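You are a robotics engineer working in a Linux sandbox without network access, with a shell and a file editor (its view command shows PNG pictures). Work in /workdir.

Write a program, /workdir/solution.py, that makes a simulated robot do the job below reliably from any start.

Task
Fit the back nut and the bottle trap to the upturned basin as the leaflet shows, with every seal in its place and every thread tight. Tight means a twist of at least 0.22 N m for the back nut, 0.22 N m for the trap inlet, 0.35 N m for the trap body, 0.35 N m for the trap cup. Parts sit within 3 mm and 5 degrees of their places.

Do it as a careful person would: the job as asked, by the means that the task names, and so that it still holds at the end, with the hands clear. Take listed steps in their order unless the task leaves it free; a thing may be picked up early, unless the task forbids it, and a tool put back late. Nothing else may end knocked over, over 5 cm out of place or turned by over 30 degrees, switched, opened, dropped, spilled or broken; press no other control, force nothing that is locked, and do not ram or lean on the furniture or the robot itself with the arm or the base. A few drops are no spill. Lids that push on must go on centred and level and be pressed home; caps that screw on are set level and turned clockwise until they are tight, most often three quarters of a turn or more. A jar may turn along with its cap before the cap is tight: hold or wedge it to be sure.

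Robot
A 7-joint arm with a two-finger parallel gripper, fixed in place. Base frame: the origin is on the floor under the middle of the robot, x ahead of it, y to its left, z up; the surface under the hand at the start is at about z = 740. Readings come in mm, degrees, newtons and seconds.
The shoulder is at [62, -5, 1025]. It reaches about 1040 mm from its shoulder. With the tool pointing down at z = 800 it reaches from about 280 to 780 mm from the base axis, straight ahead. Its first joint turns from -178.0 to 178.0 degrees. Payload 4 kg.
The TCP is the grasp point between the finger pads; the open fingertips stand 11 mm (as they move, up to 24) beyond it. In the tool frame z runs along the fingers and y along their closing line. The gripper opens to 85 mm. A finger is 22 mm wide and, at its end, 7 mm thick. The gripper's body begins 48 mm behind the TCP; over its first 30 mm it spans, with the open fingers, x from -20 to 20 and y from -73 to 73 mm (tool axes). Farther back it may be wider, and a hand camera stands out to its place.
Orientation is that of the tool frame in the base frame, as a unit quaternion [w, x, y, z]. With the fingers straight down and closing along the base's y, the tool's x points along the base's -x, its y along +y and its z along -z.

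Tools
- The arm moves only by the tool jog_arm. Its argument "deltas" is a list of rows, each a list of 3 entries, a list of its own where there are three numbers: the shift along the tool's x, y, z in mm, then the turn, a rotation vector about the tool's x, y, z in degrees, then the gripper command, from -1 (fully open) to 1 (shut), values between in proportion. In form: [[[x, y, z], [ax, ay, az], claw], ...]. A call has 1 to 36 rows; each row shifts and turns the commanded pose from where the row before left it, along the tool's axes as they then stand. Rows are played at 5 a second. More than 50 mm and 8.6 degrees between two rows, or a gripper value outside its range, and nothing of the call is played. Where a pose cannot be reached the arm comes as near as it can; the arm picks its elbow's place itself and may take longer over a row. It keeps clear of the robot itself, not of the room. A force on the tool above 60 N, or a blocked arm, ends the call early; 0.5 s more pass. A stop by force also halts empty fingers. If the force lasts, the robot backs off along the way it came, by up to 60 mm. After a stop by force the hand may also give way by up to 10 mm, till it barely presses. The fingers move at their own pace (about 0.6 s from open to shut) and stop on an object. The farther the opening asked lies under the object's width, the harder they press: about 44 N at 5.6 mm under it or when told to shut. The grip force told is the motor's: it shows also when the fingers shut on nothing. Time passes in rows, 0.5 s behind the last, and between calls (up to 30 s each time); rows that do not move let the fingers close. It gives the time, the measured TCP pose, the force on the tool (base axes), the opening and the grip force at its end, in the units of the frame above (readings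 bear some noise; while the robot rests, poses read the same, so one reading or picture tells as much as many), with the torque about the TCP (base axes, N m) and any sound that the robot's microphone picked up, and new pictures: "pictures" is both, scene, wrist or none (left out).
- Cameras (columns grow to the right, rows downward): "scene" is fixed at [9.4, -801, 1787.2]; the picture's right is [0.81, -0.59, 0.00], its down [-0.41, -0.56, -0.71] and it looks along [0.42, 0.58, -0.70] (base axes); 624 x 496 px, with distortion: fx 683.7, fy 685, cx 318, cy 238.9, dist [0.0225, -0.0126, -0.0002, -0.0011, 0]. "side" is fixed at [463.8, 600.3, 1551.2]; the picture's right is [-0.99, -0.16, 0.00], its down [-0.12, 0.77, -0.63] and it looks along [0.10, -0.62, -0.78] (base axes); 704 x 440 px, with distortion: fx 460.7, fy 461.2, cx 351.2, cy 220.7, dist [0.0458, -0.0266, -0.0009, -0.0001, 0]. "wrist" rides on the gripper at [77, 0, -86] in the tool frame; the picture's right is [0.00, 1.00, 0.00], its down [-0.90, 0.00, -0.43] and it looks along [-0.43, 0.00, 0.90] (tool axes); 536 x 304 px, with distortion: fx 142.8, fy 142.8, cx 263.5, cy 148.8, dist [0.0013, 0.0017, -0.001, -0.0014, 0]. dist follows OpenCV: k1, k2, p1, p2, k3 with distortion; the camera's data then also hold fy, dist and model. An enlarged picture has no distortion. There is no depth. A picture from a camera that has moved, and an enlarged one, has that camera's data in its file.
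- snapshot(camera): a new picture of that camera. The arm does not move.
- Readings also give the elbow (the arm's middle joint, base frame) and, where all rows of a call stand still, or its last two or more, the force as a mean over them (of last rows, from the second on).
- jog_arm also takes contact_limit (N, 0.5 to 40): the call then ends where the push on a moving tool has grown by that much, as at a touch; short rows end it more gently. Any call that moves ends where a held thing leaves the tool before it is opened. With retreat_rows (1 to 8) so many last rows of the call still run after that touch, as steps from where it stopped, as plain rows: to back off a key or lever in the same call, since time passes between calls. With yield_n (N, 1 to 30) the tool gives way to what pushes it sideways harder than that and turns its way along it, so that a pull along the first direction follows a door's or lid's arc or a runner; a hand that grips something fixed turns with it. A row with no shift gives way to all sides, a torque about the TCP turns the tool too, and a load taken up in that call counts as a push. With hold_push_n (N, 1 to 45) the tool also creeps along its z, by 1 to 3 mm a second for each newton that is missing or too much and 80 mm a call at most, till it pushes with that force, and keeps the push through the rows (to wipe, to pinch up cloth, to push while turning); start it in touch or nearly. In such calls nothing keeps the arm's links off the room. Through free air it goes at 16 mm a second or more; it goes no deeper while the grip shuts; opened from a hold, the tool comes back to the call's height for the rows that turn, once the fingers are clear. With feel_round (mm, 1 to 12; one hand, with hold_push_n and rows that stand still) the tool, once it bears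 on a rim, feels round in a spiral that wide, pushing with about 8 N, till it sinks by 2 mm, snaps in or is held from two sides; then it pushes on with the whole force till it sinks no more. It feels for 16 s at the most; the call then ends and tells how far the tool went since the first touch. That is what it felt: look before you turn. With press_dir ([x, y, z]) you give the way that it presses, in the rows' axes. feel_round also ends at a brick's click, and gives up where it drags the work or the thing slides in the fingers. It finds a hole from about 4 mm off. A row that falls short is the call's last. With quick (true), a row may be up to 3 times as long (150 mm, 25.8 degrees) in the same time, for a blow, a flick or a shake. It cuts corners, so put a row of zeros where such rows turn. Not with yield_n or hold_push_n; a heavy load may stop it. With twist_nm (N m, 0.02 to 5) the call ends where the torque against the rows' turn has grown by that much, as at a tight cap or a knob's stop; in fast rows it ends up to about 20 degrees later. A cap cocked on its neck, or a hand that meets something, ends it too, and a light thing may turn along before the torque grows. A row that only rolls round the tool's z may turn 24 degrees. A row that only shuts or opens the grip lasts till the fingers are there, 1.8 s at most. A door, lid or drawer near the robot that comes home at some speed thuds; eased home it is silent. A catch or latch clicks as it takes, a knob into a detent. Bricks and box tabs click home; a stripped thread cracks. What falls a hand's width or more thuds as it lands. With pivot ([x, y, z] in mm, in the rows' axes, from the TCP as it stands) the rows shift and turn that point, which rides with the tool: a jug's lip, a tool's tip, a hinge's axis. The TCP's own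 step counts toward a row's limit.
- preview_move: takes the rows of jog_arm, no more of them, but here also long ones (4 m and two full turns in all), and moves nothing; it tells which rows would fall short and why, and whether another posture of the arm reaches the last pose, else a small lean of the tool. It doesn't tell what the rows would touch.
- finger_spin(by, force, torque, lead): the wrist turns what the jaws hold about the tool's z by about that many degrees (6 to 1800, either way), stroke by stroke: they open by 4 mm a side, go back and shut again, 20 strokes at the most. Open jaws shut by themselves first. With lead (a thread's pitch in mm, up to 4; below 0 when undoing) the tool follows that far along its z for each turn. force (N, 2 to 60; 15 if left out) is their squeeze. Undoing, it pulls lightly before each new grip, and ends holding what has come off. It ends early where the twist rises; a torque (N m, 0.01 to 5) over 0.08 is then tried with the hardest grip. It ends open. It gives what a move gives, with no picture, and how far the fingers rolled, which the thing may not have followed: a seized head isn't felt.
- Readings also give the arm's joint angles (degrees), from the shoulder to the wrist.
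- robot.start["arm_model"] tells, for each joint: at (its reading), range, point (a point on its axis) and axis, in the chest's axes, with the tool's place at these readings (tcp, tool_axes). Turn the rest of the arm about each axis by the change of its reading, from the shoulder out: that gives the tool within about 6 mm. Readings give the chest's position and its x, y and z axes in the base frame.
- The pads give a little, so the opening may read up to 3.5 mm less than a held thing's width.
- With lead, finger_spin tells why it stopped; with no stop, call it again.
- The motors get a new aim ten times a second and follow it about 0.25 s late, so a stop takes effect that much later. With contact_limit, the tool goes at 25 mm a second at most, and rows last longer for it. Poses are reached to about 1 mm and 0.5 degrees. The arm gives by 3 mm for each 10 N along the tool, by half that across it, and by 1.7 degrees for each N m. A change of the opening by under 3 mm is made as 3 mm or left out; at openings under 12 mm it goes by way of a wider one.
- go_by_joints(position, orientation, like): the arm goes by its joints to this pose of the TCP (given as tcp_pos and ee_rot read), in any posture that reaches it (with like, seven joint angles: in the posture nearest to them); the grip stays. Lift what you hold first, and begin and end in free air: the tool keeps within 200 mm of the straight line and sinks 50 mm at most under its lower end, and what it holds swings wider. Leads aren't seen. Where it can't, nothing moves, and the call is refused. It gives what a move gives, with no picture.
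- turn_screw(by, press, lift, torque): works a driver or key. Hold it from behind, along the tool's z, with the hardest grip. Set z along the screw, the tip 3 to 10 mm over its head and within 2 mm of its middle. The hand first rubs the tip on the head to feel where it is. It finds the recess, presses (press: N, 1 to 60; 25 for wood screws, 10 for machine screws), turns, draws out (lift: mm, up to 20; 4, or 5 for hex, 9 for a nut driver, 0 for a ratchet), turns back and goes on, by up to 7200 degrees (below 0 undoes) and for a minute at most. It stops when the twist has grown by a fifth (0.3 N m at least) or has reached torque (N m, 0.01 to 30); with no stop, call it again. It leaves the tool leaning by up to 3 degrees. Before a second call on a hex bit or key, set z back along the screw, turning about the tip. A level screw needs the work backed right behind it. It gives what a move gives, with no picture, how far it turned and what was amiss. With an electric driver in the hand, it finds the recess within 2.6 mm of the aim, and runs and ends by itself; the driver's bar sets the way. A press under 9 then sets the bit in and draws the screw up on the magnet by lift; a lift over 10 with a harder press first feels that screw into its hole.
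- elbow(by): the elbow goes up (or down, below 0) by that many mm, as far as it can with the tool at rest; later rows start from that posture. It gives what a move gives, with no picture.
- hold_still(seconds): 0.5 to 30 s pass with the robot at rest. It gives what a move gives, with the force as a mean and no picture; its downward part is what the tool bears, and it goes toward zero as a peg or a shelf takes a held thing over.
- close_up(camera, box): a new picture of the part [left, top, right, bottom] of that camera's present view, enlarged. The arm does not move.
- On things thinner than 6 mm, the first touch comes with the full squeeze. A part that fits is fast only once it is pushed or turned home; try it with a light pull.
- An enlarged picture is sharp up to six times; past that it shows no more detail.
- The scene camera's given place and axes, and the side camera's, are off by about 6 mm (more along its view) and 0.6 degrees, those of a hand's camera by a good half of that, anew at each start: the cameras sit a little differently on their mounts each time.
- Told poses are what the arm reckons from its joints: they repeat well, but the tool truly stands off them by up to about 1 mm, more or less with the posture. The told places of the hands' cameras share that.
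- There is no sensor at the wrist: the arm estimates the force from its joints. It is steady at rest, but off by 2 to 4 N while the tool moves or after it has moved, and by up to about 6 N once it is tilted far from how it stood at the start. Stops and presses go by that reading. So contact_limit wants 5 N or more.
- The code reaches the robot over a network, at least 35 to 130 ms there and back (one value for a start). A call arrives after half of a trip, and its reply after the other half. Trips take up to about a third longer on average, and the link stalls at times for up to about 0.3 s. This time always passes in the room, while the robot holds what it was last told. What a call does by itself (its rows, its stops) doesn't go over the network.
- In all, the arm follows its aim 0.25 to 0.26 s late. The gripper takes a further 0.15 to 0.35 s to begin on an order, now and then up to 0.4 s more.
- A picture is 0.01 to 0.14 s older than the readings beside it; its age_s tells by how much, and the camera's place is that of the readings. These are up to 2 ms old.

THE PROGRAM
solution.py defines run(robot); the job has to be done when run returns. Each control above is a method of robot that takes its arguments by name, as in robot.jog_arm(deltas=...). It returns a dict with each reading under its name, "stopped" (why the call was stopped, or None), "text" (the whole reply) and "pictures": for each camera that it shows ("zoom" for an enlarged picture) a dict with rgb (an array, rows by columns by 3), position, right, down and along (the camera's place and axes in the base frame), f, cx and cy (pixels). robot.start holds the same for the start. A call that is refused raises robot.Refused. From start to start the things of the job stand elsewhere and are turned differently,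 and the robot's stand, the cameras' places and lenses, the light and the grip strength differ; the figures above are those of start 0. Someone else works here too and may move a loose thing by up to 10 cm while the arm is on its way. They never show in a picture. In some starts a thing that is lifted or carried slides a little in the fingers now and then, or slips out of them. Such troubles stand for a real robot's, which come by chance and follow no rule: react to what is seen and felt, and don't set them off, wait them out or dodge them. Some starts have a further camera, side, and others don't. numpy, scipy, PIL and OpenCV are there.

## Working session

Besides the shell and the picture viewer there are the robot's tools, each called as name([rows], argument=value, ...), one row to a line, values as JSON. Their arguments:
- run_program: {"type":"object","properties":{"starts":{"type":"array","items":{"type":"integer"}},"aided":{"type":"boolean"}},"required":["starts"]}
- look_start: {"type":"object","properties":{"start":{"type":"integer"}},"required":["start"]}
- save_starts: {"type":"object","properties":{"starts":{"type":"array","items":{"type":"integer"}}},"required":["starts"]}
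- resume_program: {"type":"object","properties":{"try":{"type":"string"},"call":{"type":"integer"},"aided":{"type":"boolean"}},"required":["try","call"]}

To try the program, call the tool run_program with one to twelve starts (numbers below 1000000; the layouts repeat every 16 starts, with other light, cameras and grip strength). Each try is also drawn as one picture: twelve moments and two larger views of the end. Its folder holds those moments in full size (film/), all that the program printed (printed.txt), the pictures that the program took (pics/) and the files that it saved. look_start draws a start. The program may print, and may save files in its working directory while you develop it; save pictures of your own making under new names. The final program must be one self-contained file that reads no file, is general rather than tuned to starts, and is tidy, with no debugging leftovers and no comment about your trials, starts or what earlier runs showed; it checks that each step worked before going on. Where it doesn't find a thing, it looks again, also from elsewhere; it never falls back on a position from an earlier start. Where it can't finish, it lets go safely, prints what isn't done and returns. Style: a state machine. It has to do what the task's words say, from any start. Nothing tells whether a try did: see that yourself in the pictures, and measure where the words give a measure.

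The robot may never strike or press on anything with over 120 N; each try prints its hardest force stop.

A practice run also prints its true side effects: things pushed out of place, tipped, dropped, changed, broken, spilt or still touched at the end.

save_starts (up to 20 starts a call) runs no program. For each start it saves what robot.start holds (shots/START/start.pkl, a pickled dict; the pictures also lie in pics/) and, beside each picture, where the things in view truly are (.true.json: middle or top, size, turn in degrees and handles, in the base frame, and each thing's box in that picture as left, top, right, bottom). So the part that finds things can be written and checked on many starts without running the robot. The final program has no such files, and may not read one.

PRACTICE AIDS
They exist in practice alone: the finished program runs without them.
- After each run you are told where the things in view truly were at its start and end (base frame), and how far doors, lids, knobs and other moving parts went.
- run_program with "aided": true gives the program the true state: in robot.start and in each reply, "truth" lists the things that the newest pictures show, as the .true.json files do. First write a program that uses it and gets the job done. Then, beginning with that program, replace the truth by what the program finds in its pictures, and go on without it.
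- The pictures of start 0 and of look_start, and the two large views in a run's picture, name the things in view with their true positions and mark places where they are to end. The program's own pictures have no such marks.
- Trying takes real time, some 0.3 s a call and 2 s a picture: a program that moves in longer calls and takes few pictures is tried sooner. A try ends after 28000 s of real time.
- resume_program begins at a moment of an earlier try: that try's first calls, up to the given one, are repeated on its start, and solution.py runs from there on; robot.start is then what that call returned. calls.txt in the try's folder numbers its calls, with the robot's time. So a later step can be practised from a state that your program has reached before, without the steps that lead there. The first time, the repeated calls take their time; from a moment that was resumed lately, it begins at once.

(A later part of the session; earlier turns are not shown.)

```bash
cd /workdir && cat src/a_*.py src/b_*.py
```

```text
"""Fits the back nut and the bottle trap to the upturned basin.

The hand camera finds each part by fitting a solid model to the edges in its pictures. A state
machine then takes the parts in the leaflet's order: find, grasp, place, tighten, check.
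Lengths are in mm and angles in degrees.
"""
import itertools
from dataclasses import dataclass, replace
from functools import cached_property

import cv2
import numpy as np
from scipy.optimize import least_squares
from scipy.spatial.transform import Rotation

# ---------------------------------------------------------------- geometry

X, Y, Z = np.eye(3)


def unit(v):
    return v / (np.linalg.norm(v, axis=-1, keepdims=True) + 1e-9)


def level(v):
    return v * (1, 1, 0)


def wrap(angle):
    return (angle + 180) % 360 - 180


def turn(vector):
    return Rotation.from_rotvec(vector, degrees=True).as_matrix()


def heading(v):
    return np.degrees(np.arctan2(v[1], v[0]))


def towards(angle):
    return turn(angle * Z)[:, 0]


def angle_between(a, b):
    return np.degrees(np.arccos(np.clip(unit(a) @ unit(b), -1, 1)))


def swing(a, b):
    """Rotation vector of the shortest turn from direction a to direction b."""
    return unit(np.cross(a, b)) * angle_between(a, b)


def spaced(start, end, step):
    return np.linspace(start, end, max(2, int(np.linalg.norm(np.subtract(end, start)) / step) + 2))


def grid(centre, half, step):
    """Points on a level square; the rows run along x and the columns along y."""
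    ticks = np.arange(-(half // step), half // step + 1) * step
    return centre + ticks[:, None, None] * X + ticks[None, :, None] * Y


class Pose:
    """A rigid transform with position p and rotation matrix R."""

    def __init__(self, p=(0, 0, 0), R=np.eye(3)):
        self.p, self.R = np.array(p, float), np.array(R, float)

    def __matmul__(self, other):
        if isinstance(other, Pose):
            return Pose(self @ other.p, self.R @ other.R)
        return np.asarray(other) @ self.R.T + self.p

    @cached_property
    def inv(self):
        return Pose(-self.p @ self.R, self.R.T)

    @property
    def axis(self):
        return self.R[:, 2]

    @property
    def tilt(self):
        return angle_between(self.axis, Z)

    def moved(self, shift):
        return Pose(self.p + shift, self.R)

    def turned(self, vector, pivot):
        R = turn(vector)
        return Pose(pivot + R @ (self.p - pivot), R @ self.R)


def spokes(radius, step):
    a = spaced(0, 2 * np.pi, min(step / radius, 0.5))[1:]
    return np.c_[np.cos(a), np.sin(a), 0 * a]


class Solid:
    @cached_property
    def ball(self):
        """Centre and radius of a ball that holds the solid."""
        points = self.skin(10)
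        centre = (points.min(0) + points.max(0)) / 2
        return centre, np.linalg.norm(points - centre, axis=1).max() + 1


class Lathe(Solid):
    """A solid turned about the z axis of its pose from a closed profile of (radius, height) corners."""

    def __init__(self, *profile, pose=Pose()):
        self.pose = pose
        self.corners = np.array([complex(*corner) for corner in profile])
        self.sides = np.roll(self.corners, -1) - self.corners

    def gap(self, points):
        q = self.pose.inv @ points
        w = (np.hypot(q[..., 0], q[..., 1]) + 1j * q[..., 2])[..., None] - self.corners
        along = w / self.sides
        distance = np.abs(w - np.clip(along.real, 0, 1) * self.sides).min(-1)
        crossed = ((w.imag > 0) != (w.imag > self.sides.imag)) & (along.imag * self.sides.imag > 0)
        return np.where(crossed.sum(-1) % 2, -distance, distance)

    def edges(self, eye, step):
        """Points and tangents of the sharp rims, and of the outline as seen from eye."""
        eye = self.pose.inv @ eye
        points, tangents = [], []
        for corner, side, before in zip(self.corners, self.sides, np.roll(self.sides, 1)):
            if corner.real:
                outward = spokes(corner.real, step)
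                sight = outward @ eye + 1j * eye[2] - corner
                kept = (abs(np.angle(side / before, deg=True)) > 50) | ((sight / side).imag * (sight / before).imag < 0)
                points.append(corner.real * outward[kept] + corner.imag * Z)
                tangents.append(np.cross(Z, outward[kept]))
            if side.imag > max(2, abs(side.real) / 2):
                grazing = (corner.real + (eye[2] - corner.imag) * side.real / side.imag) / (np.linalg.norm(level(eye)) + 1e-6)
                for half in np.degrees(np.arccos([grazing])) * (-1, 1) if abs(grazing) < 0.7 else ():
                    start, line = (w.real * towards(heading(eye) + half) + w.imag * Z for w in (corner, side))
                    points.append(spaced(start, start + line, step))
                    tangents.append(np.broadcast_to(unit(line), points[-1].shape))
        return self.pose @ np.vstack(points), np.vstack(tangents) @ self.pose.R.T

    def skin(self, step):
        section = np.concatenate([spaced(a, a + side, step)[:-1] for a, side in zip(self.corners, self.sides)])
        return self.pose @ np.vstack([w.real * spokes(w.real, step) + w.imag * Z for w in section if w.real > 1])


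def tube(outer, inner, bottom, top, pose=Pose()):
    return Lathe((inner, bottom), (outer, bottom), (outer, top), (inner, top), pose=pose)


@dataclass
class Block(Solid):
    """A box between two corners in the frame of its pose."""
    low: tuple
    high: tuple
    pose: Pose = Pose()

    def gap(self, points):
        q = self.pose.inv @ points
        excess = np.maximum(q - self.high, self.low - q)
        return np.linalg.norm(np.maximum(excess, 0), axis=-1) + np.minimum(excess.max(-1), 0)

    def edges(self, eye, step):
        corners = np.array(list(itertools.product(*zip(self.low, self.high))), float)
        lines = [spaced(a, b, step) for a, b in itertools.combinations(corners, 2) if np.count_nonzero(a - b) == 1]
        tangents = [np.broadcast_to(unit(line[-1] - line[0]), line.shape) for line in lines]
        return self.pose @ np.vstack(lines), np.vstack(tangents) @ self.pose.R.T

    def skin(self, step):
        q = np.array(list(itertools.product(*(spaced(a, b, step) for a, b in zip(self.low, self.high)))))
        return self.pose @ q[(np.isclose(q, self.low) | np.isclose(q, self.high)).any(1)]


def gap(solids, pose, points):
    """Signed distance from points to solids that stand at pose."""
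    local = pose.inv @ points
    return np.minimum.reduce([solid.gap(local) for solid in solids])


def skin(solids, step):
    return np.vstack([solid.skin(step) for solid in solids])


def outline(solids, pose, eye, step, screens=()):
    """Points and tangents of the edges seen from eye; screens are other (solids, pose) in the way."""
    points, tangents = map(np.vstack, zip(*(solid.edges(pose.inv @ eye, step) for solid in solids)))
    points, tangents = pose @ points, tangents @ pose.R.T
    rays = points[:, None] + unit(eye - points)[:, None] * np.r_[1:5, 5:75:2.5][:, None]
    seen = np.all([gap(*body, rays).min(1) > -0.2 for body in [(solids, pose), *screens]], axis=0)
    return points[seen], tangents[seen]


# ---------------------------------------------------------------- the things of the job

@dataclass(frozen=True)
class Paint:
    """A colour relative to the basin's white: shares of red, green and blue, and a range of brightness."""
    shares: tuple = (0.335, 0.335, 0.33)
    spread: float = 0.045
    darkest: float = 0.15
    brightest: float = 9.0

    def likeness(self, rgb):
        distance = np.linalg.norm(rgb / (rgb.sum(-1, keepdims=True) + 1e-3) - self.shares, axis=-1)
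        bright = rgb.max(-1)
        return np.exp(-0.5 * (distance / self.spread) ** 2) * (bright > self.darkest) * (bright < self.brightest)


CHROME = Paint(darkest=0.05)
BRASS = Paint((0.49, 0.375, 0.135), 0.055)
WOOD = Paint((0.42, 0.34, 0.24), 0.04)


@dataclass(frozen=True, eq=False)
class Part:
    """A part in its own frame: the origin is the middle of its foot as it is fitted, and z points up."""
    name: str
    solids: tuple
    paint: Paint
    seat: float                 # height of its foot over the table once it is fitted
    grip_width: float           # its width where the fingers take it from above
    grip_level: float           # height of the fingertips over its foot in that grasp
    clarity: float              # the share of its outline that shows as edges in a close picture
    two_way: bool = False       # either face may be up
    torque: float = 0           # N m with which it is screwed tight; 0 for a loose fit
    run_in: float = 0           # how far its thread draws it down
    soft: bool = False          # it is carried squashed
    limp: bool = False          # off its peg it keeps its shape only if it is pinched by its wall
    thin: bool = False          # even on its peg it cannot be taken from outside

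    @cached_property
    def corners(self):
        return self.solids[0].corners

    @cached_property
    def height(self):
        return self.corners.imag.max()

    @cached_property
    def radius(self):
        return self.corners.real.max()

    @cached_property
    def bore(self):
        return self.corners.real.min()

    @cached_property
    def middle(self):
        return self.height / 2 * Z

    @cached_property
    def skin(self):
        return skin(self.solids, 5)

    @cached_property
    def flat(self):
        return self.height < self.radius

    @cached_property
    def pinch_level(self):
        """How far its foot stands out beyond the fingertips when its wall is pinched."""
        return self.height - 4.5 if self.height > 6 else 0

    @cached_property
    def wall(self):
        """Points inside its wall, which show its colour from any side."""
        radius = (self.radius + self.bore) / 2
        return radius * spokes(radius, 3) + self.middle


OUTLET_LEVEL, OUTLET_REACH = 35.0, 50.0
BODY_TURNS = 913.0              # degrees from where the body is set on to where it ends, with its seal pressed

BLACK = Part('black washer', (tube(28, 21, 0, 8),), Paint(darkest=0.1, brightest=0.36), 70, 55, 0.5, 0.48,
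             two_way=True, limp=True)
WHITE = Part('white washer', (tube(28, 21, 0, 4),), Paint(darkest=0.72), 78, 55, 0, 0.6, two_way=True)
NUT = Part('back nut', (Lathe((20.6, 0), (28.2, 0), (28.2, 2.5), (26.6, 3), (26.6, 15), (20.6, 15)),),
           BRASS, 82, 54, 4, 0.28, torque=0.4, run_in=7)
BLUE = Part('blue seal', (Lathe((12.4, 0), (15, 0), (16.5, 7), (19.4, 7), (19.4, 11), (12.4, 11)),),
            Paint((0.17, 0.29, 0.54), 0.08), 108, 38, 4, 0.5, soft=True)
INLET = Part('trap inlet', (Lathe((21, 0), (26.8, 0), (26.8, 19), (16, 20), (16, 47), (12.8, 47), (12.8, 14), (21, 14)),),
             CHROME, 103, 54, 5, 0.31, torque=0.4, run_in=7)
RED = Part('red seal', (tube(22, 16.6, 0, 5),), Paint((0.58, 0.23, 0.19), 0.07), 123, 43, 0, 0.5,
           two_way=True, limp=True, thin=True)
BODY = Part('trap body', (Lathe((16.5, 0), (27.5, 1), (27.5, 55), (24, 55), (24, 70), (21.2, 70), (21.2, 29)),
                          tube(14.5, 12, 24, OUTLET_REACH, Pose(OUTLET_LEVEL * Z, turn(90 * Y)))),
            CHROME, 128, 47.5, 56.5, 0.2, torque=0.5, run_in=5)
DIP = Part('dip tube', (tube(16, 13.4, 0, 60),), Paint(darkest=0.55), 157, 31.5, 42, 0.6, two_way=True)
GREEN = Part('green seal', (tube(29, 25, 0, 4),), Paint((0.24, 0.46, 0.3), 0.055), 183, 57, 0, 0.5,
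             two_way=True, limp=True, thin=True)
CUP = Part('trap cup', (Lathe((25, 0), (29.1, 0), (29.1, 37), (24.5, 45.5), (0, 48), (0, 44), (25, 40)),),
           CHROME, 187, 58, 20, 0.2, torque=0.5, run_in=5)
LEAFLET_ORDER = (BLACK, WHITE, NUT, BLUE, INLET, RED, BODY, DIP, GREEN, CUP)

STUB_TOP = 114.7
STUB_BORE = (tube(16.2, 0, 0, 0.01),)
STUB = tube(20.5, 16.2, 70, STUB_TOP)
CLAMPS = tuple(Block((115, -11.5, 0), (154.5, 11.5, 37), Pose(R=turn(angle * Z))) for angle in (45, 135, 225, 315))
BASIN_MARKS = (tube(128, 0, 0, 4), STUB)
BASIN = (Lathe((0, 0), (128, 0), (128, 5), (122, 6), (114, 33), (92, 57), (52, 70), (0, 70)), STUB, *CLAMPS)
SHEET = Block((0, -210, -297), (1, 210, 0), Pose((38, 0, 265), turn(26.8 * Y)))
LEAFLET = (Block(SHEET.low, (12, 210, 0), SHEET.pose), Block((-96, -210, 0), (96, 210, 3)))
BOARD_TOP, PEDESTAL_TOP = 12.0, 20.0
PEDESTALS = {BLACK: (-90, -50, 0), WHITE: (0, 50, 0), RED: (-90, 50, 0), GREEN: (90, -50, 0)}
BOARD = (Block((-130, -90, 0), (130, 90, 12)),
         *(Lathe((0, 12), (ring.radius - 2.4, 12), (ring.radius - 2.4, 20), (ring.bore - 2.6, 20), (ring.bore - 2.6, 23),
                 (0, 23), pose=Pose(place)) for ring, place in PEDESTALS.items()))
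```

```bash
cd /workdir && cat src/c_*.py src/d_*.py
```

```text
# ---------------------------------------------------------------- vision

PLANAR = (1, 1, 0, 0, 0, 1)
UPRIGHT = (1, 1, 1, 0, 0, 1)
FREE = (1, 1, 1, 1, 1, 1)


class Picture:
    """An undistorted picture with its camera's pose."""

    def __init__(self, shot, correction=Pose()):
        self.shot, self.correction, self.rgb = shot, correction, shot['rgb']
        self.pose = Pose(shot['position'], np.c_[shot['right'], shot['down'], shot['along']]) @ correction
        self.f, self.centre = shot['f'], np.array([shot['cx'], shot['cy']])

    def widened(self, factor):
        """The picture stretched sideways, so that a ring that is squashed between the fingers looks round."""
        rgb = cv2.resize(self.rgb, None, fx=factor, fy=1)
        return Picture({**self.shot, 'rgb': rgb, 'cx': (self.centre[0] + 0.5) * factor - 0.5}, self.correction)

    def project(self, points):
        q = self.pose.inv @ points
        return (self.f * q[..., :2] / np.maximum(q[..., 2:], 1) + self.centre).astype(np.float32)

    def shows(self, points):
        uv = self.project(points)
        return ((uv > 2) & (uv < np.subtract(self.rgb.shape[1::-1], 3))).all(-1)

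    def pixel_size(self, point):
        return (self.pose.inv @ point)[2] / self.f

    def sample(self, image, points):
        """Values of an image of this picture's size at a two-dimensional array of points."""
        return cv2.remap(image, self.project(points), None, cv2.INTER_LINEAR)

    @cached_property
    def edge_field(self):
        """Edge strength from 0 to 1 times the doubled normal direction; soft shadows are left out."""
        image = cv2.GaussianBlur(np.sqrt(self.rgb.astype(np.float32) + 10), (0, 0), 1.1)
        image = image @ np.float32([[0.33, 0.5, 0], [0.34, -0.5, 0.4], [0.33, 0, -0.4]])
        slopes = [cv2.Sobel(image, -1, *order) * 50 + 128 for order in ((1, 0), (0, 1))]
        gx, gy = [s - cv2.medianBlur(np.clip(s + 0.5, 0, 255).astype(np.uint8), 13) for s in slopes]
        doubled = cv2.GaussianBlur(np.dstack([(gx ** 2 - gy ** 2).sum(2), (2 * gx * gy).sum(2)]), (0, 0), 0.6)
        strength = np.sqrt(np.linalg.norm(doubled, axis=2)) + 1e-3
        scale = cv2.dilate(strength, np.ones((7, 7))) + 3.5 * max(np.percentile(strength, 30), 2)
        return doubled / (strength * scale)[..., None]

    @cached_property
    def busy(self):
        """From 0 where the picture is plain to 1 at clear edges."""
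        return cv2.dilate(np.clip(np.linalg.norm(self.edge_field, axis=2) * 4 - 1.8, 0, 1), np.ones((3, 3)))

    def doubled_normals(self, points, tangents):
        tx, ty = unit(self.project(points + tangents) - self.project(points)).T
        return np.c_[ty ** 2 - tx ** 2, -2 * tx * ty]

    def match(self, points, tangents, reach):
        """For each outline point: the direction across the edge, the offset of the best edge, its strength."""
        across = unit(np.cross(tangents, points - self.pose.p))
        offsets = np.linspace(-1, 1, 25) * max(reach, self.pixel_size(points.mean(0)))
        field = self.sample(self.edge_field, points[:, None] + across[:, None] * offsets[:, None])
        response = np.einsum('nkc,nc->nk', field, self.doubled_normals(points, tangents))
        response = np.maximum(cv2.blur(response, (1, 5)), 0)
        best = (response * (1 - 0.3 * np.abs(offsets) / offsets[-1])).argmax(1)
        return across, offsets[best], response[np.arange(len(best)), best]

    def scan(self, points, tangents, shifts, spread):
        """Summed edge support of an outline for each of many shifts, and how many of its points are in view."""
        key = 'spread%d' % spread
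        if key not in self.__dict__:
            angles = np.arange(12) * np.pi / 6
            maps = np.maximum(self.edge_field @ np.float32([np.cos(angles), np.sin(angles)]), 0) ** 2
            maps = np.dstack([cv2.dilate(m, np.ones((2 * spread + 1,) * 2)) for m in np.moveaxis(maps, 2, 0)])
            self.__dict__[key] = np.pad(maps, ((1, 1), (1, 1), (0, 0)), constant_values=np.nan)
        maps = self.__dict__[key]
        normals = self.doubled_normals(points, tangents)
        bins = np.rint(np.arctan2(normals[:, 1], normals[:, 0]) * 6 / np.pi).astype(int) % 12
        q = np.float32(self.pose.inv @ points) + np.float32(shifts @ self.pose.R)[:, None]
        u, v = [np.clip(self.f * q[..., k] / np.maximum(q[..., 2], 1) + self.centre[k] + 1.5, 0, maps.shape[1 - k] - 1).astype(int)
                for k in (0, 1)]
        values = maps[v, u, bins]
        return np.nansum(values, 1), np.isfinite(values).sum(1)


def visible_edges(solids, pose, picture, step, screens):
    points, tangents = outline(solids, pose, picture.pose.p, step, screens)
    seen = picture.shows(points)
    return points[seen], tangents[seen]


def robust_solve(rows, offsets, weights, stiffness, scale):
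    """Least squares that plays down the offsets that do not agree with the rest."""
    step = np.zeros(rows.shape[1])
    for attempt in range(4):
        w = weights / (1 + ((offsets - rows @ step) / (scale * (1 if attempt else 3))) ** 2)
        step = np.linalg.solve(rows.T * w @ rows + np.diag(stiffness), rows.T * w @ offsets)
    return step


def support(solids, pose, pictures, step=2.0, screens=()):
    """The share of the outline that lies on edges."""
    strengths = [np.zeros(1)]
    for picture in pictures:
        points, tangents = visible_edges(solids, pose, picture, step, screens)
        if len(points):
            strengths.append(picture.match(points, tangents, 0.45)[2])
    return np.mean(np.concatenate(strengths) ** 2)


def even_support(solids, pose, pictures, screens):
    """Like support, but low unless edges show in every picture and direction; also the outline's length."""
    shares, length = [], 0
    for picture in pictures:
        points, tangents = visible_edges(solids, pose, picture, 2, screens)
        if len(points) < 5:
            shares += [0] * 4
            continue
        strengths, normals = picture.match(points, tangents, 0.45)[2], picture.doubled_normals(points, tangents)
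        bins = np.rint(np.arctan2(normals[:, 1], normals[:, 0]) * 2 / np.pi) % 4
        shares += [np.mean(strengths[bins == k] ** 2) for k in range(4) if np.sum(bins == k) > 3]
        length += 2 * len(points) / len(pictures)
    return np.exp(np.mean(np.log(np.add(shares or 0, 0.02)))) - 0.02, length


def refine(solids, pose, pictures, freedom, reaches=(3, 2, 1.2, 0.8), step=2.0, screens=(), frame=np.eye(3)):
    """Draws the outline onto the edges; freedom names the shifts and turns allowed, in the axes of frame."""
    stiffness = np.where(freedom, [0.1, 0.1, 0.1, 0.01, 0.01, 0.01], 1e9)
    for reach in reaches:
        views = [(picture, *visible_edges(solids, pose, picture, step, screens)) for picture in pictures]
        views = [(points, *picture.match(points, tangents, reach)) for picture, points, tangents in views if len(points)]
        if not views:
            break
        points, across, offsets, strengths = map(np.concatenate, zip(*views))
        pivot = points.mean(0)
        rows = np.c_[across @ frame, np.radians(np.cross(points - pivot, across)) @ frame]
        change = robust_solve(rows, offsets, strengths ** 2, stiffness, reach / 3)
        pose = pose.turned(frame @ change[3:], pivot).moved(frame @ change[:3])
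    return pose


def search(solids, poses, pictures, shifts, pitch, step=4.0, screens=(), keep=3):
    """The best few of the given poses, each moved by the one of the shifts at which it finds most edges."""
    shifts = np.reshape(shifts, (-1, 3))
    found = []
    for pose in poses:
        total, count, expected = np.zeros(len(shifts)), np.zeros(len(shifts)), 1
        for picture in pictures:
            points, tangents = outline(solids, pose, picture.pose.p, step, screens)
            if len(points):
                spread = round(0.55 * pitch * picture.f / np.linalg.norm(points.mean(0) - picture.pose.p))
                summed, seen = picture.scan(points, tangents, shifts, int(np.clip(spread, 1, 6)))
                total, count, expected = total + summed, count + seen, max(expected, len(points))
        scores = total / np.maximum(count, 0.8 * expected)
        found.append((scores.max(), pose.moved(shifts[scores.argmax()])))
    return [pose for _, pose in sorted(found, key=lambda item: -item[0])[:keep]]


def best_fit(solids, poses, pictures, freedom, reaches, step):
    """Refines each pose and returns the best with its support."""
    fits = [refine(solids, pose, pictures, freedom, reaches, step) for pose in poses]
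    return max(((pose, support(solids, pose, pictures, step)) for pose in fits), key=lambda fit: fit[1])


def calibrate(pictures, sightings, height):
    """From sightings of one point of known height: its place and the error of the camera's mount."""
    def misfit(x):
        place, correction = np.r_[x[:2], height], Pose(x[2:5], turn(x[5:]))
        errors = []
        for picture, sighting in zip(pictures, sightings):
            local = picture.pose.inv @ sighting
            error = correction @ local - picture.pose.inv @ place
            errors.append(error - 0.7 * (error @ unit(local)) * unit(local))
        return np.concatenate([*errors, 0.04 * x[2:5], 0.3 * x[5:]])

    x = least_squares(misfit, np.r_[np.mean(sightings, axis=0)[:2], np.zeros(6)], loss='soft_l1', f_scale=0.4).x
    return np.r_[x[:2], height], Pose(x[2:5], turn(x[5:])), np.sqrt(np.mean(misfit(x) ** 2))


# ---------------------------------------------------------------- what is known of the room

def disc(radius, hole=-1):
    """An averaging kernel in the form of a disc or a ring; sizes in cells."""
    distance = np.linalg.norm(grid(np.zeros(3), np.ceil(radius), 1), axis=-1)
    kernel = np.float32((distance <= radius) & (distance > hole))
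    return kernel / kernel.sum()


def attitudes(part, thorough):
    """The ways a part may be turned: how it rests on a flat top or, if thorough, how it may lean on something."""
    if part is BODY:
        rolls = range(0, 360, 30) if thorough else (90, 270)
        upright = [turn(yaw * Z) @ turn(tilt * X) for tilt in (0, 180) for yaw in range(0, 360, 20)]
        return upright + [turn(yaw * Z) @ turn(90 * Y) @ turn(roll * Z) for yaw in range(0, 360, 10) for roll in rolls]
    tilts = range(12, 180, 12) if thorough else (0, 180) if part.flat else (0, 90, 180)
    return [turn(yaw * Z) @ turn(tilt * Y) for tilt in tilts if tilt <= 96 or not part.two_way
            for yaw in np.linspace(0, 360, 1 + int(31 * np.sin(np.radians(tilt))), endpoint=False)]


@dataclass
class Fit:
    """A part's model laid over pictures: the share of its outline that lies on edges, and the outline's length."""
    part: Part
    pose: Pose
    share: float
    length: float
    colour: float

    @property
    def weight(self):
        return (self.share - 0.05) * self.length


class Room:
    """Where the fixed things and the parts were last seen."""
    CELL = 4

    def __init__(self):
        self.table = 740.0
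        self.basin = self.leaflet = self.board = None
        self.white = np.full(3, 175.0)
        self.loose = {}
        self.fitted = {}

    def bodies(self, without=()):
        """Everything known, as pairs of solids and pose."""
        fixed = [(BASIN, self.basin), (LEAFLET, self.leaflet), (BOARD, self.board)]
        parts = [(part.solids, pose) for part, pose in {**self.loose, **self.fitted}.items() if part not in without]
        return [(solids, pose) for solids, pose in fixed + parts if pose is not None]

    def stack(self, without=()):
        return [(BASIN[:2], self.basin)] + [(p.solids, pose) for p, pose in self.fitted.items() if p not in without]

    def gaps(self, balls, without=()):
        """Distances from balls (x, y, z, radius) to the table and then to each solid near them."""
        points, radii = balls[:, :3], balls[:, 3]
        gaps = [(points[:, 2] - radii).min() - self.table]
        for solids, pose in self.bodies(without):
            for solid in solids:
                centre, radius = solid.ball
                near = np.linalg.norm(points - pose @ centre, axis=1) < radius + radii + 25
                if near.any():
                    gaps.append((solid.gap(pose.inv @ points[near]) - radii[near]).min())
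        return np.array(gaps)

    def stack_top(self):
        return self.table + max([STUB_TOP] + [part.seat + part.height for part in self.fitted])

    def ground(self, points):
        """The height of the table or of the basin's dome under points."""
        dome = BASIN[0].corners[:1:-1]
        radius = np.linalg.norm(level(points - self.basin.p), axis=-1)
        return self.table + np.interp(radius, dome.real, dome.imag, right=0)

    def goal(self, part):
        """Where a part belongs; the body's outlet points to the right, midway between two clamps."""
        return self.basin @ Pose(part.seat * Z, turn(-90 * Z))

    def cells(self, height):
        cells = grid((650, 0, height), 760, self.CELL)
        return cells + self.ground(cells)[..., None] * Z

    def likeness(self, paint, picture):
        return np.float32(paint.likeness(picture.rgb / self.white))

    def top_view(self, paint, pictures, height):
        return np.max([picture.sample(self.likeness(paint, picture), self.cells(height)) for picture in pictures], axis=0)

    def colour_at(self, pictures, points):
        return np.median(np.vstack([p.sample(p.rgb, points[None])[0][p.shows(points)] for p in pictures]), axis=0)

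    def find_basin(self, pictures):
        start = Pose((650, 0, self.table))
        poses = search(BASIN_MARKS, [start], pictures, grid(np.zeros(3), 400, 4), 4, 6)
        pose, share = best_fit(BASIN_MARKS, poses, pictures, PLANAR, (6, 4, 3), 3)
        if share < 0.2:
            return
        turned = [pose.turned(angle * Z, pose.p) for angle in range(-44, 45, 2)]
        pose = max(turned, key=lambda candidate: support(CLAMPS, candidate, pictures, 4))
        self.basin = refine((*CLAMPS, STUB), pose, pictures, PLANAR, (4, 3, 2))
        self.white = self.colour_at(pictures, self.basin @ (70 * spokes(70, 5) + 65 * Z))

    def find_leaflet(self, pictures):
        behind = self.basin.p + 290 * X
        poses = [Pose(behind, turn(angle * Z)) for angle in np.arange(-24, 25, 1.5)]
        poses = search((SHEET,), poses, pictures, grid(np.zeros(3), 200, 5), 5, 14, keep=6)
        pose, share = best_fit((SHEET,), poses, pictures, PLANAR, (8, 5, 3), 6)
        if share > 0.3:
            self.leaflet = pose

    def find_board(self, pictures):
        wood = cv2.morphologyEx(np.uint8(self.top_view(WOOD, pictures, 12) > 0.5), cv2.MORPH_CLOSE, np.ones((5, 5)))
        wood = cv2.filter2D(np.float32(wood), -1, disc(80 / self.CELL))
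        wood *= np.linalg.norm(self.cells(0) - self.basin.p, axis=-1) < 700
        if wood.max() < 0.4:
            return
        centre = self.cells(0)[np.unravel_index(wood.argmax(), wood.shape)]
        poses = [Pose(centre, turn(angle * Z)) for angle in range(0, 180, 3)]
        poses = search(BOARD[:1], poses, pictures, grid(np.zeros(3), 80, 5), 5, 14)
        poses += [pose.turned(180 * Z, pose.p) for pose in poses]
        pose, share = best_fit(BOARD, poses, pictures, PLANAR, (6, 4, 3), 4)
        if share > 0.22:
            self.board = pose

    def unexplained(self, picture, part):
        """Which pixels do not belong to another known thing; what the part may lie on is left in."""
        mask = np.ones(picture.rgb.shape[:2], np.float32)
        beds = (*BOARD, BASIN[0]) if part.flat and part is not WHITE else BOARD
        for solids, pose in self.bodies([part]):
            for solid in (solid for solid in solids if not any(solid is bed for bed in beds)):
                points = pose @ solid.skin(25)
                uv = picture.project(points[(picture.pose.inv @ points)[:, 2] > 40])
                if len(uv) > 2:
                    cv2.fillConvexPoly(mask, cv2.convexHull(np.int32(uv)), 0)
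        return cv2.erode(mask, np.ones((7, 7)))

    def likely_places(self, part, pictures):
        """Places, best first, where something of the part's colour and size stands alone and unaccounted for."""
        cells = self.cells(15 if part.flat else 28)
        cue = np.zeros(cells.shape[:2], np.float32)
        if part.flat:
            kernel = disc(part.radius / self.CELL + 0.5, part.bore / self.CELL - 0.5)
            around = disc(part.bore / self.CELL - 1)
        else:
            kernel, around = disc(28 / self.CELL), disc(80 / self.CELL, 55 / self.CELL)
        for picture in pictures:
            image = self.likeness(part.paint if part.flat else CHROME, picture) * picture.busy * self.unexplained(picture, part)
            view = picture.sample(cv2.blur(image, (2, 2)), cells)
            cue = np.maximum(cue, cv2.filter2D(view, -1, kernel) - 0.8 * cv2.filter2D(view, -1, around))
        reach = np.linalg.norm(level(cells), axis=-1)
        cue *= (reach > 280) & (reach < 1050) & (cells[..., 0] > 170)
        peaks = np.argwhere((cue == cv2.dilate(cue, np.ones((19, 19)))) & (cue > 0.06))
        places = [cells[peak] for peak in sorted(map(tuple, peaks), key=lambda peak: -cue[peak])]
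        if self.board and part in PEDESTALS:
            peg = self.board @ PEDESTALS[part] + PEDESTAL_TOP * Z
            places.sort(key=lambda place: np.linalg.norm(level(place - peg)) > 25)
        return places

    def resting(self, part, R, place):
        """The pose of a part turned by R with its middle over a place and its lowest point on the ground."""
        pose = Pose(-R @ part.middle, R)
        return pose.moved(level(place) + (self.ground(place) - (pose @ part.skin)[:, 2].min()) * Z)

    def fit(self, part, poses, pictures, shifts):
        """The best fit of a part near any of the poses."""
        screens = self.stack([part])
        poses = search(part.solids, poses, pictures, shifts, 2.4, screens=screens, keep=4)
        poses = [refine(part.solids, pose, pictures, FREE, (2.5, 1.5, 1), 3, screens) for pose in poses]
        fits = [self.judge(part, pose, pictures) for pose in poses]
        return max(fits, key=lambda fit: fit.weight)

    def judge(self, part, pose, pictures):
        share, length = even_support(part.solids, pose, pictures, self.stack([part]))
        shaded = replace(part.paint, darkest=0.6 * part.paint.darkest)
        colour = np.mean([picture.sample(self.likeness(shaded, picture), pose @ part.wall[None]) for picture in pictures])
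        clash = min(gap(solids, place, pose @ part.skin).min() for solids, place in self.stack([part]))
        sunk = self.table - (pose @ part.skin)[:, 2].min()
        return Fit(part, pose, share if colour > 0.25 and clash > -4 and sunk < 4 else 0, length, colour)

    def come_to_rest(self, fit, pictures):
        """Takes the errors in height and tilt out of a fit that is close to a way in which the part can rest."""
        part, pose = fit.part, fit.pose
        middle = pose @ part.middle
        if part.two_way and pose.tilt > 90:
            pose = pose.turned(180 * pose.R[:, 0], middle)
        axis = min([Z, -Z] + ([] if part.flat else [unit(level(pose.axis))]), key=lambda v: angle_between(v, pose.axis))
        rest = pose.turned(swing(pose.axis, axis), middle)
        heights = self.table + np.array([0, BOARD_TOP, PEDESTAL_TOP] if part.flat else [0]) - (rest @ part.skin)[:, 2].min()
        rest = rest.moved(min(heights, key=abs) * Z)
        if angle_between(axis, pose.axis) < 8 and min(np.abs(heights)) < 3.5:
            lying = abs(axis[2]) < 0.5
            freedom, frame = ((1, 1, 0, 1, 0, 1), turn(heading(axis) * Z)) if lying else (PLANAR, np.eye(3))
            rest = refine(part.solids, rest, pictures, freedom, (2, 1.2, 0.8), 2, self.stack([part]), frame)
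            if self.judge(part, rest, pictures).share > 0.8 * fit.share:
                return rest
        return refine(part.solids, pose, pictures, FREE, (1, 0.8), 2, self.stack([part]))

    def recognise(self, parts, pictures, place):
        """Finds out which of the parts lies at a place and how, and notes it. Returns that part or None."""
        uneven = self.gaps(np.array([[*place, 0]]), LEAFLET_ORDER)[1:].min(initial=99) < 35
        shifts = grid(np.zeros(3), 29, 2.4) + np.arange(0, 25 if uneven else 1, 4)[:, None, None, None] * Z
        fits = []
        for thorough in (False, True):
            for part in parts:
                poses = [self.resting(part, R, place) for R in attitudes(part, thorough)]
                fits.append(self.fit(part, poses, pictures, shifts))
            best = max(fits, key=lambda fit: fit.weight)
            if best.share > best.part.clarity * (0.6 if thorough else 0.8):
                self.loose[best.part] = self.come_to_rest(best, pictures)
                return best.part
        return None

    def on_peg(self, part):
        pose = self.loose[part]
        return pose.tilt < 4 and abs(pose.p[2] - self.table - PEDESTAL_TOP) < 1.8 and self.ground(pose.p) == self.table

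    def confirm(self, part, picture, tool, width):
        """Whether a last picture from close by shows the part where it was seen; corrects its place a little."""
        screens, before = [(finger_blocks(width), tool), *self.stack()], self.loose[part]
        pose = search(part.solids, [before], [picture], grid(np.zeros(3), 9, 1.5), 1.5, 3, screens)[0]
        pose = refine(part.solids, pose, [picture], (1, 1, 0, 0, 0, 0), (1.5, 1, 0.8), 2, screens)
        if support(part.solids, pose, [picture], 2, screens) < 0.5 * part.clarity or np.linalg.norm(pose.p - before.p) > 4:
            return False
        self.loose[part] = pose if part.flat else before.moved((pose.p - before.p) / 2)
        return True

    def in_hand(self, part, expected, picture, tool, width):
        """The pose of a held part, which may have slid or pivoted between the pads; None if it is not seen."""
        if part.soft:
            picture, width = picture.widened(2 * part.radius / width), 2 * part.radius
        screens = [(finger_blocks(width), tool)]
        shifts = grid(np.zeros(3), 12, 1.5)[..., (0, 2, 1)] @ tool.R.T
        pivoted = [expected.turned(angle * tool.R[:, 1], tool @ (12 * Z)) for angle in range(-30, 31, 5)]
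        guesses = [(expected, (1, 1, 0, 0, 0, 0))]
        guesses += [(pose, (1, 1, 1, 0, 1, 0)) for pose in search(part.solids, pivoted, [picture], shifts, 1.5, 3, screens)]
        poses = [refine(part.solids, pose, [picture], FREE if width < part.radius else freedom, (2, 1.2, 0.8), 2, screens, tool.R)
                 for pose, freedom in guesses]
        shares = np.array([support(part.solids, pose, [picture], 2, screens) for pose in poses])
        shares[0] *= 1.15
        if shares.max() < 0.35 * part.clarity:
            return None
        pose = poses[shares.argmax()]
        return pose.moved((expected.p - pose.p) @ tool.R[:, 1] * tool.R[:, 1]) if part.soft else pose

    def on_stack(self, part, pictures):
        """The pose of a part that is in its place or hangs on the stack over it; None if it is not there."""
        goal = self.goal(part)
        middle = goal @ part.middle
        upright = [goal.turned(yaw * Z, middle) for yaw in (range(0, 360, 5) if part is BODY else (0,))]
        seated = self.fit(part, upright, pictures, np.arange(0, part.run_in + 2, 1.5)[:, None] * Z)
        askew = [goal.turned(tilt * towards(yaw), middle) for tilt in (10, 20, 30, 42) for yaw in range(0, 360, 20)]
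        askew += upright[::3] + ([] if part.two_way else [goal.turned(180 * X, middle)])
        lifts = np.arange(0, self.stack_top() + 14 - goal.p[2], 2.4)
        hung = self.fit(part, askew, pictures, grid(np.zeros(3), 17, 2.4) + lifts[:, None, None, None] * Z)
        best = hung if hung.weight > 1.1 * seated.weight else seated
        return best.pose if best.share > 0.6 * part.clarity else None
```

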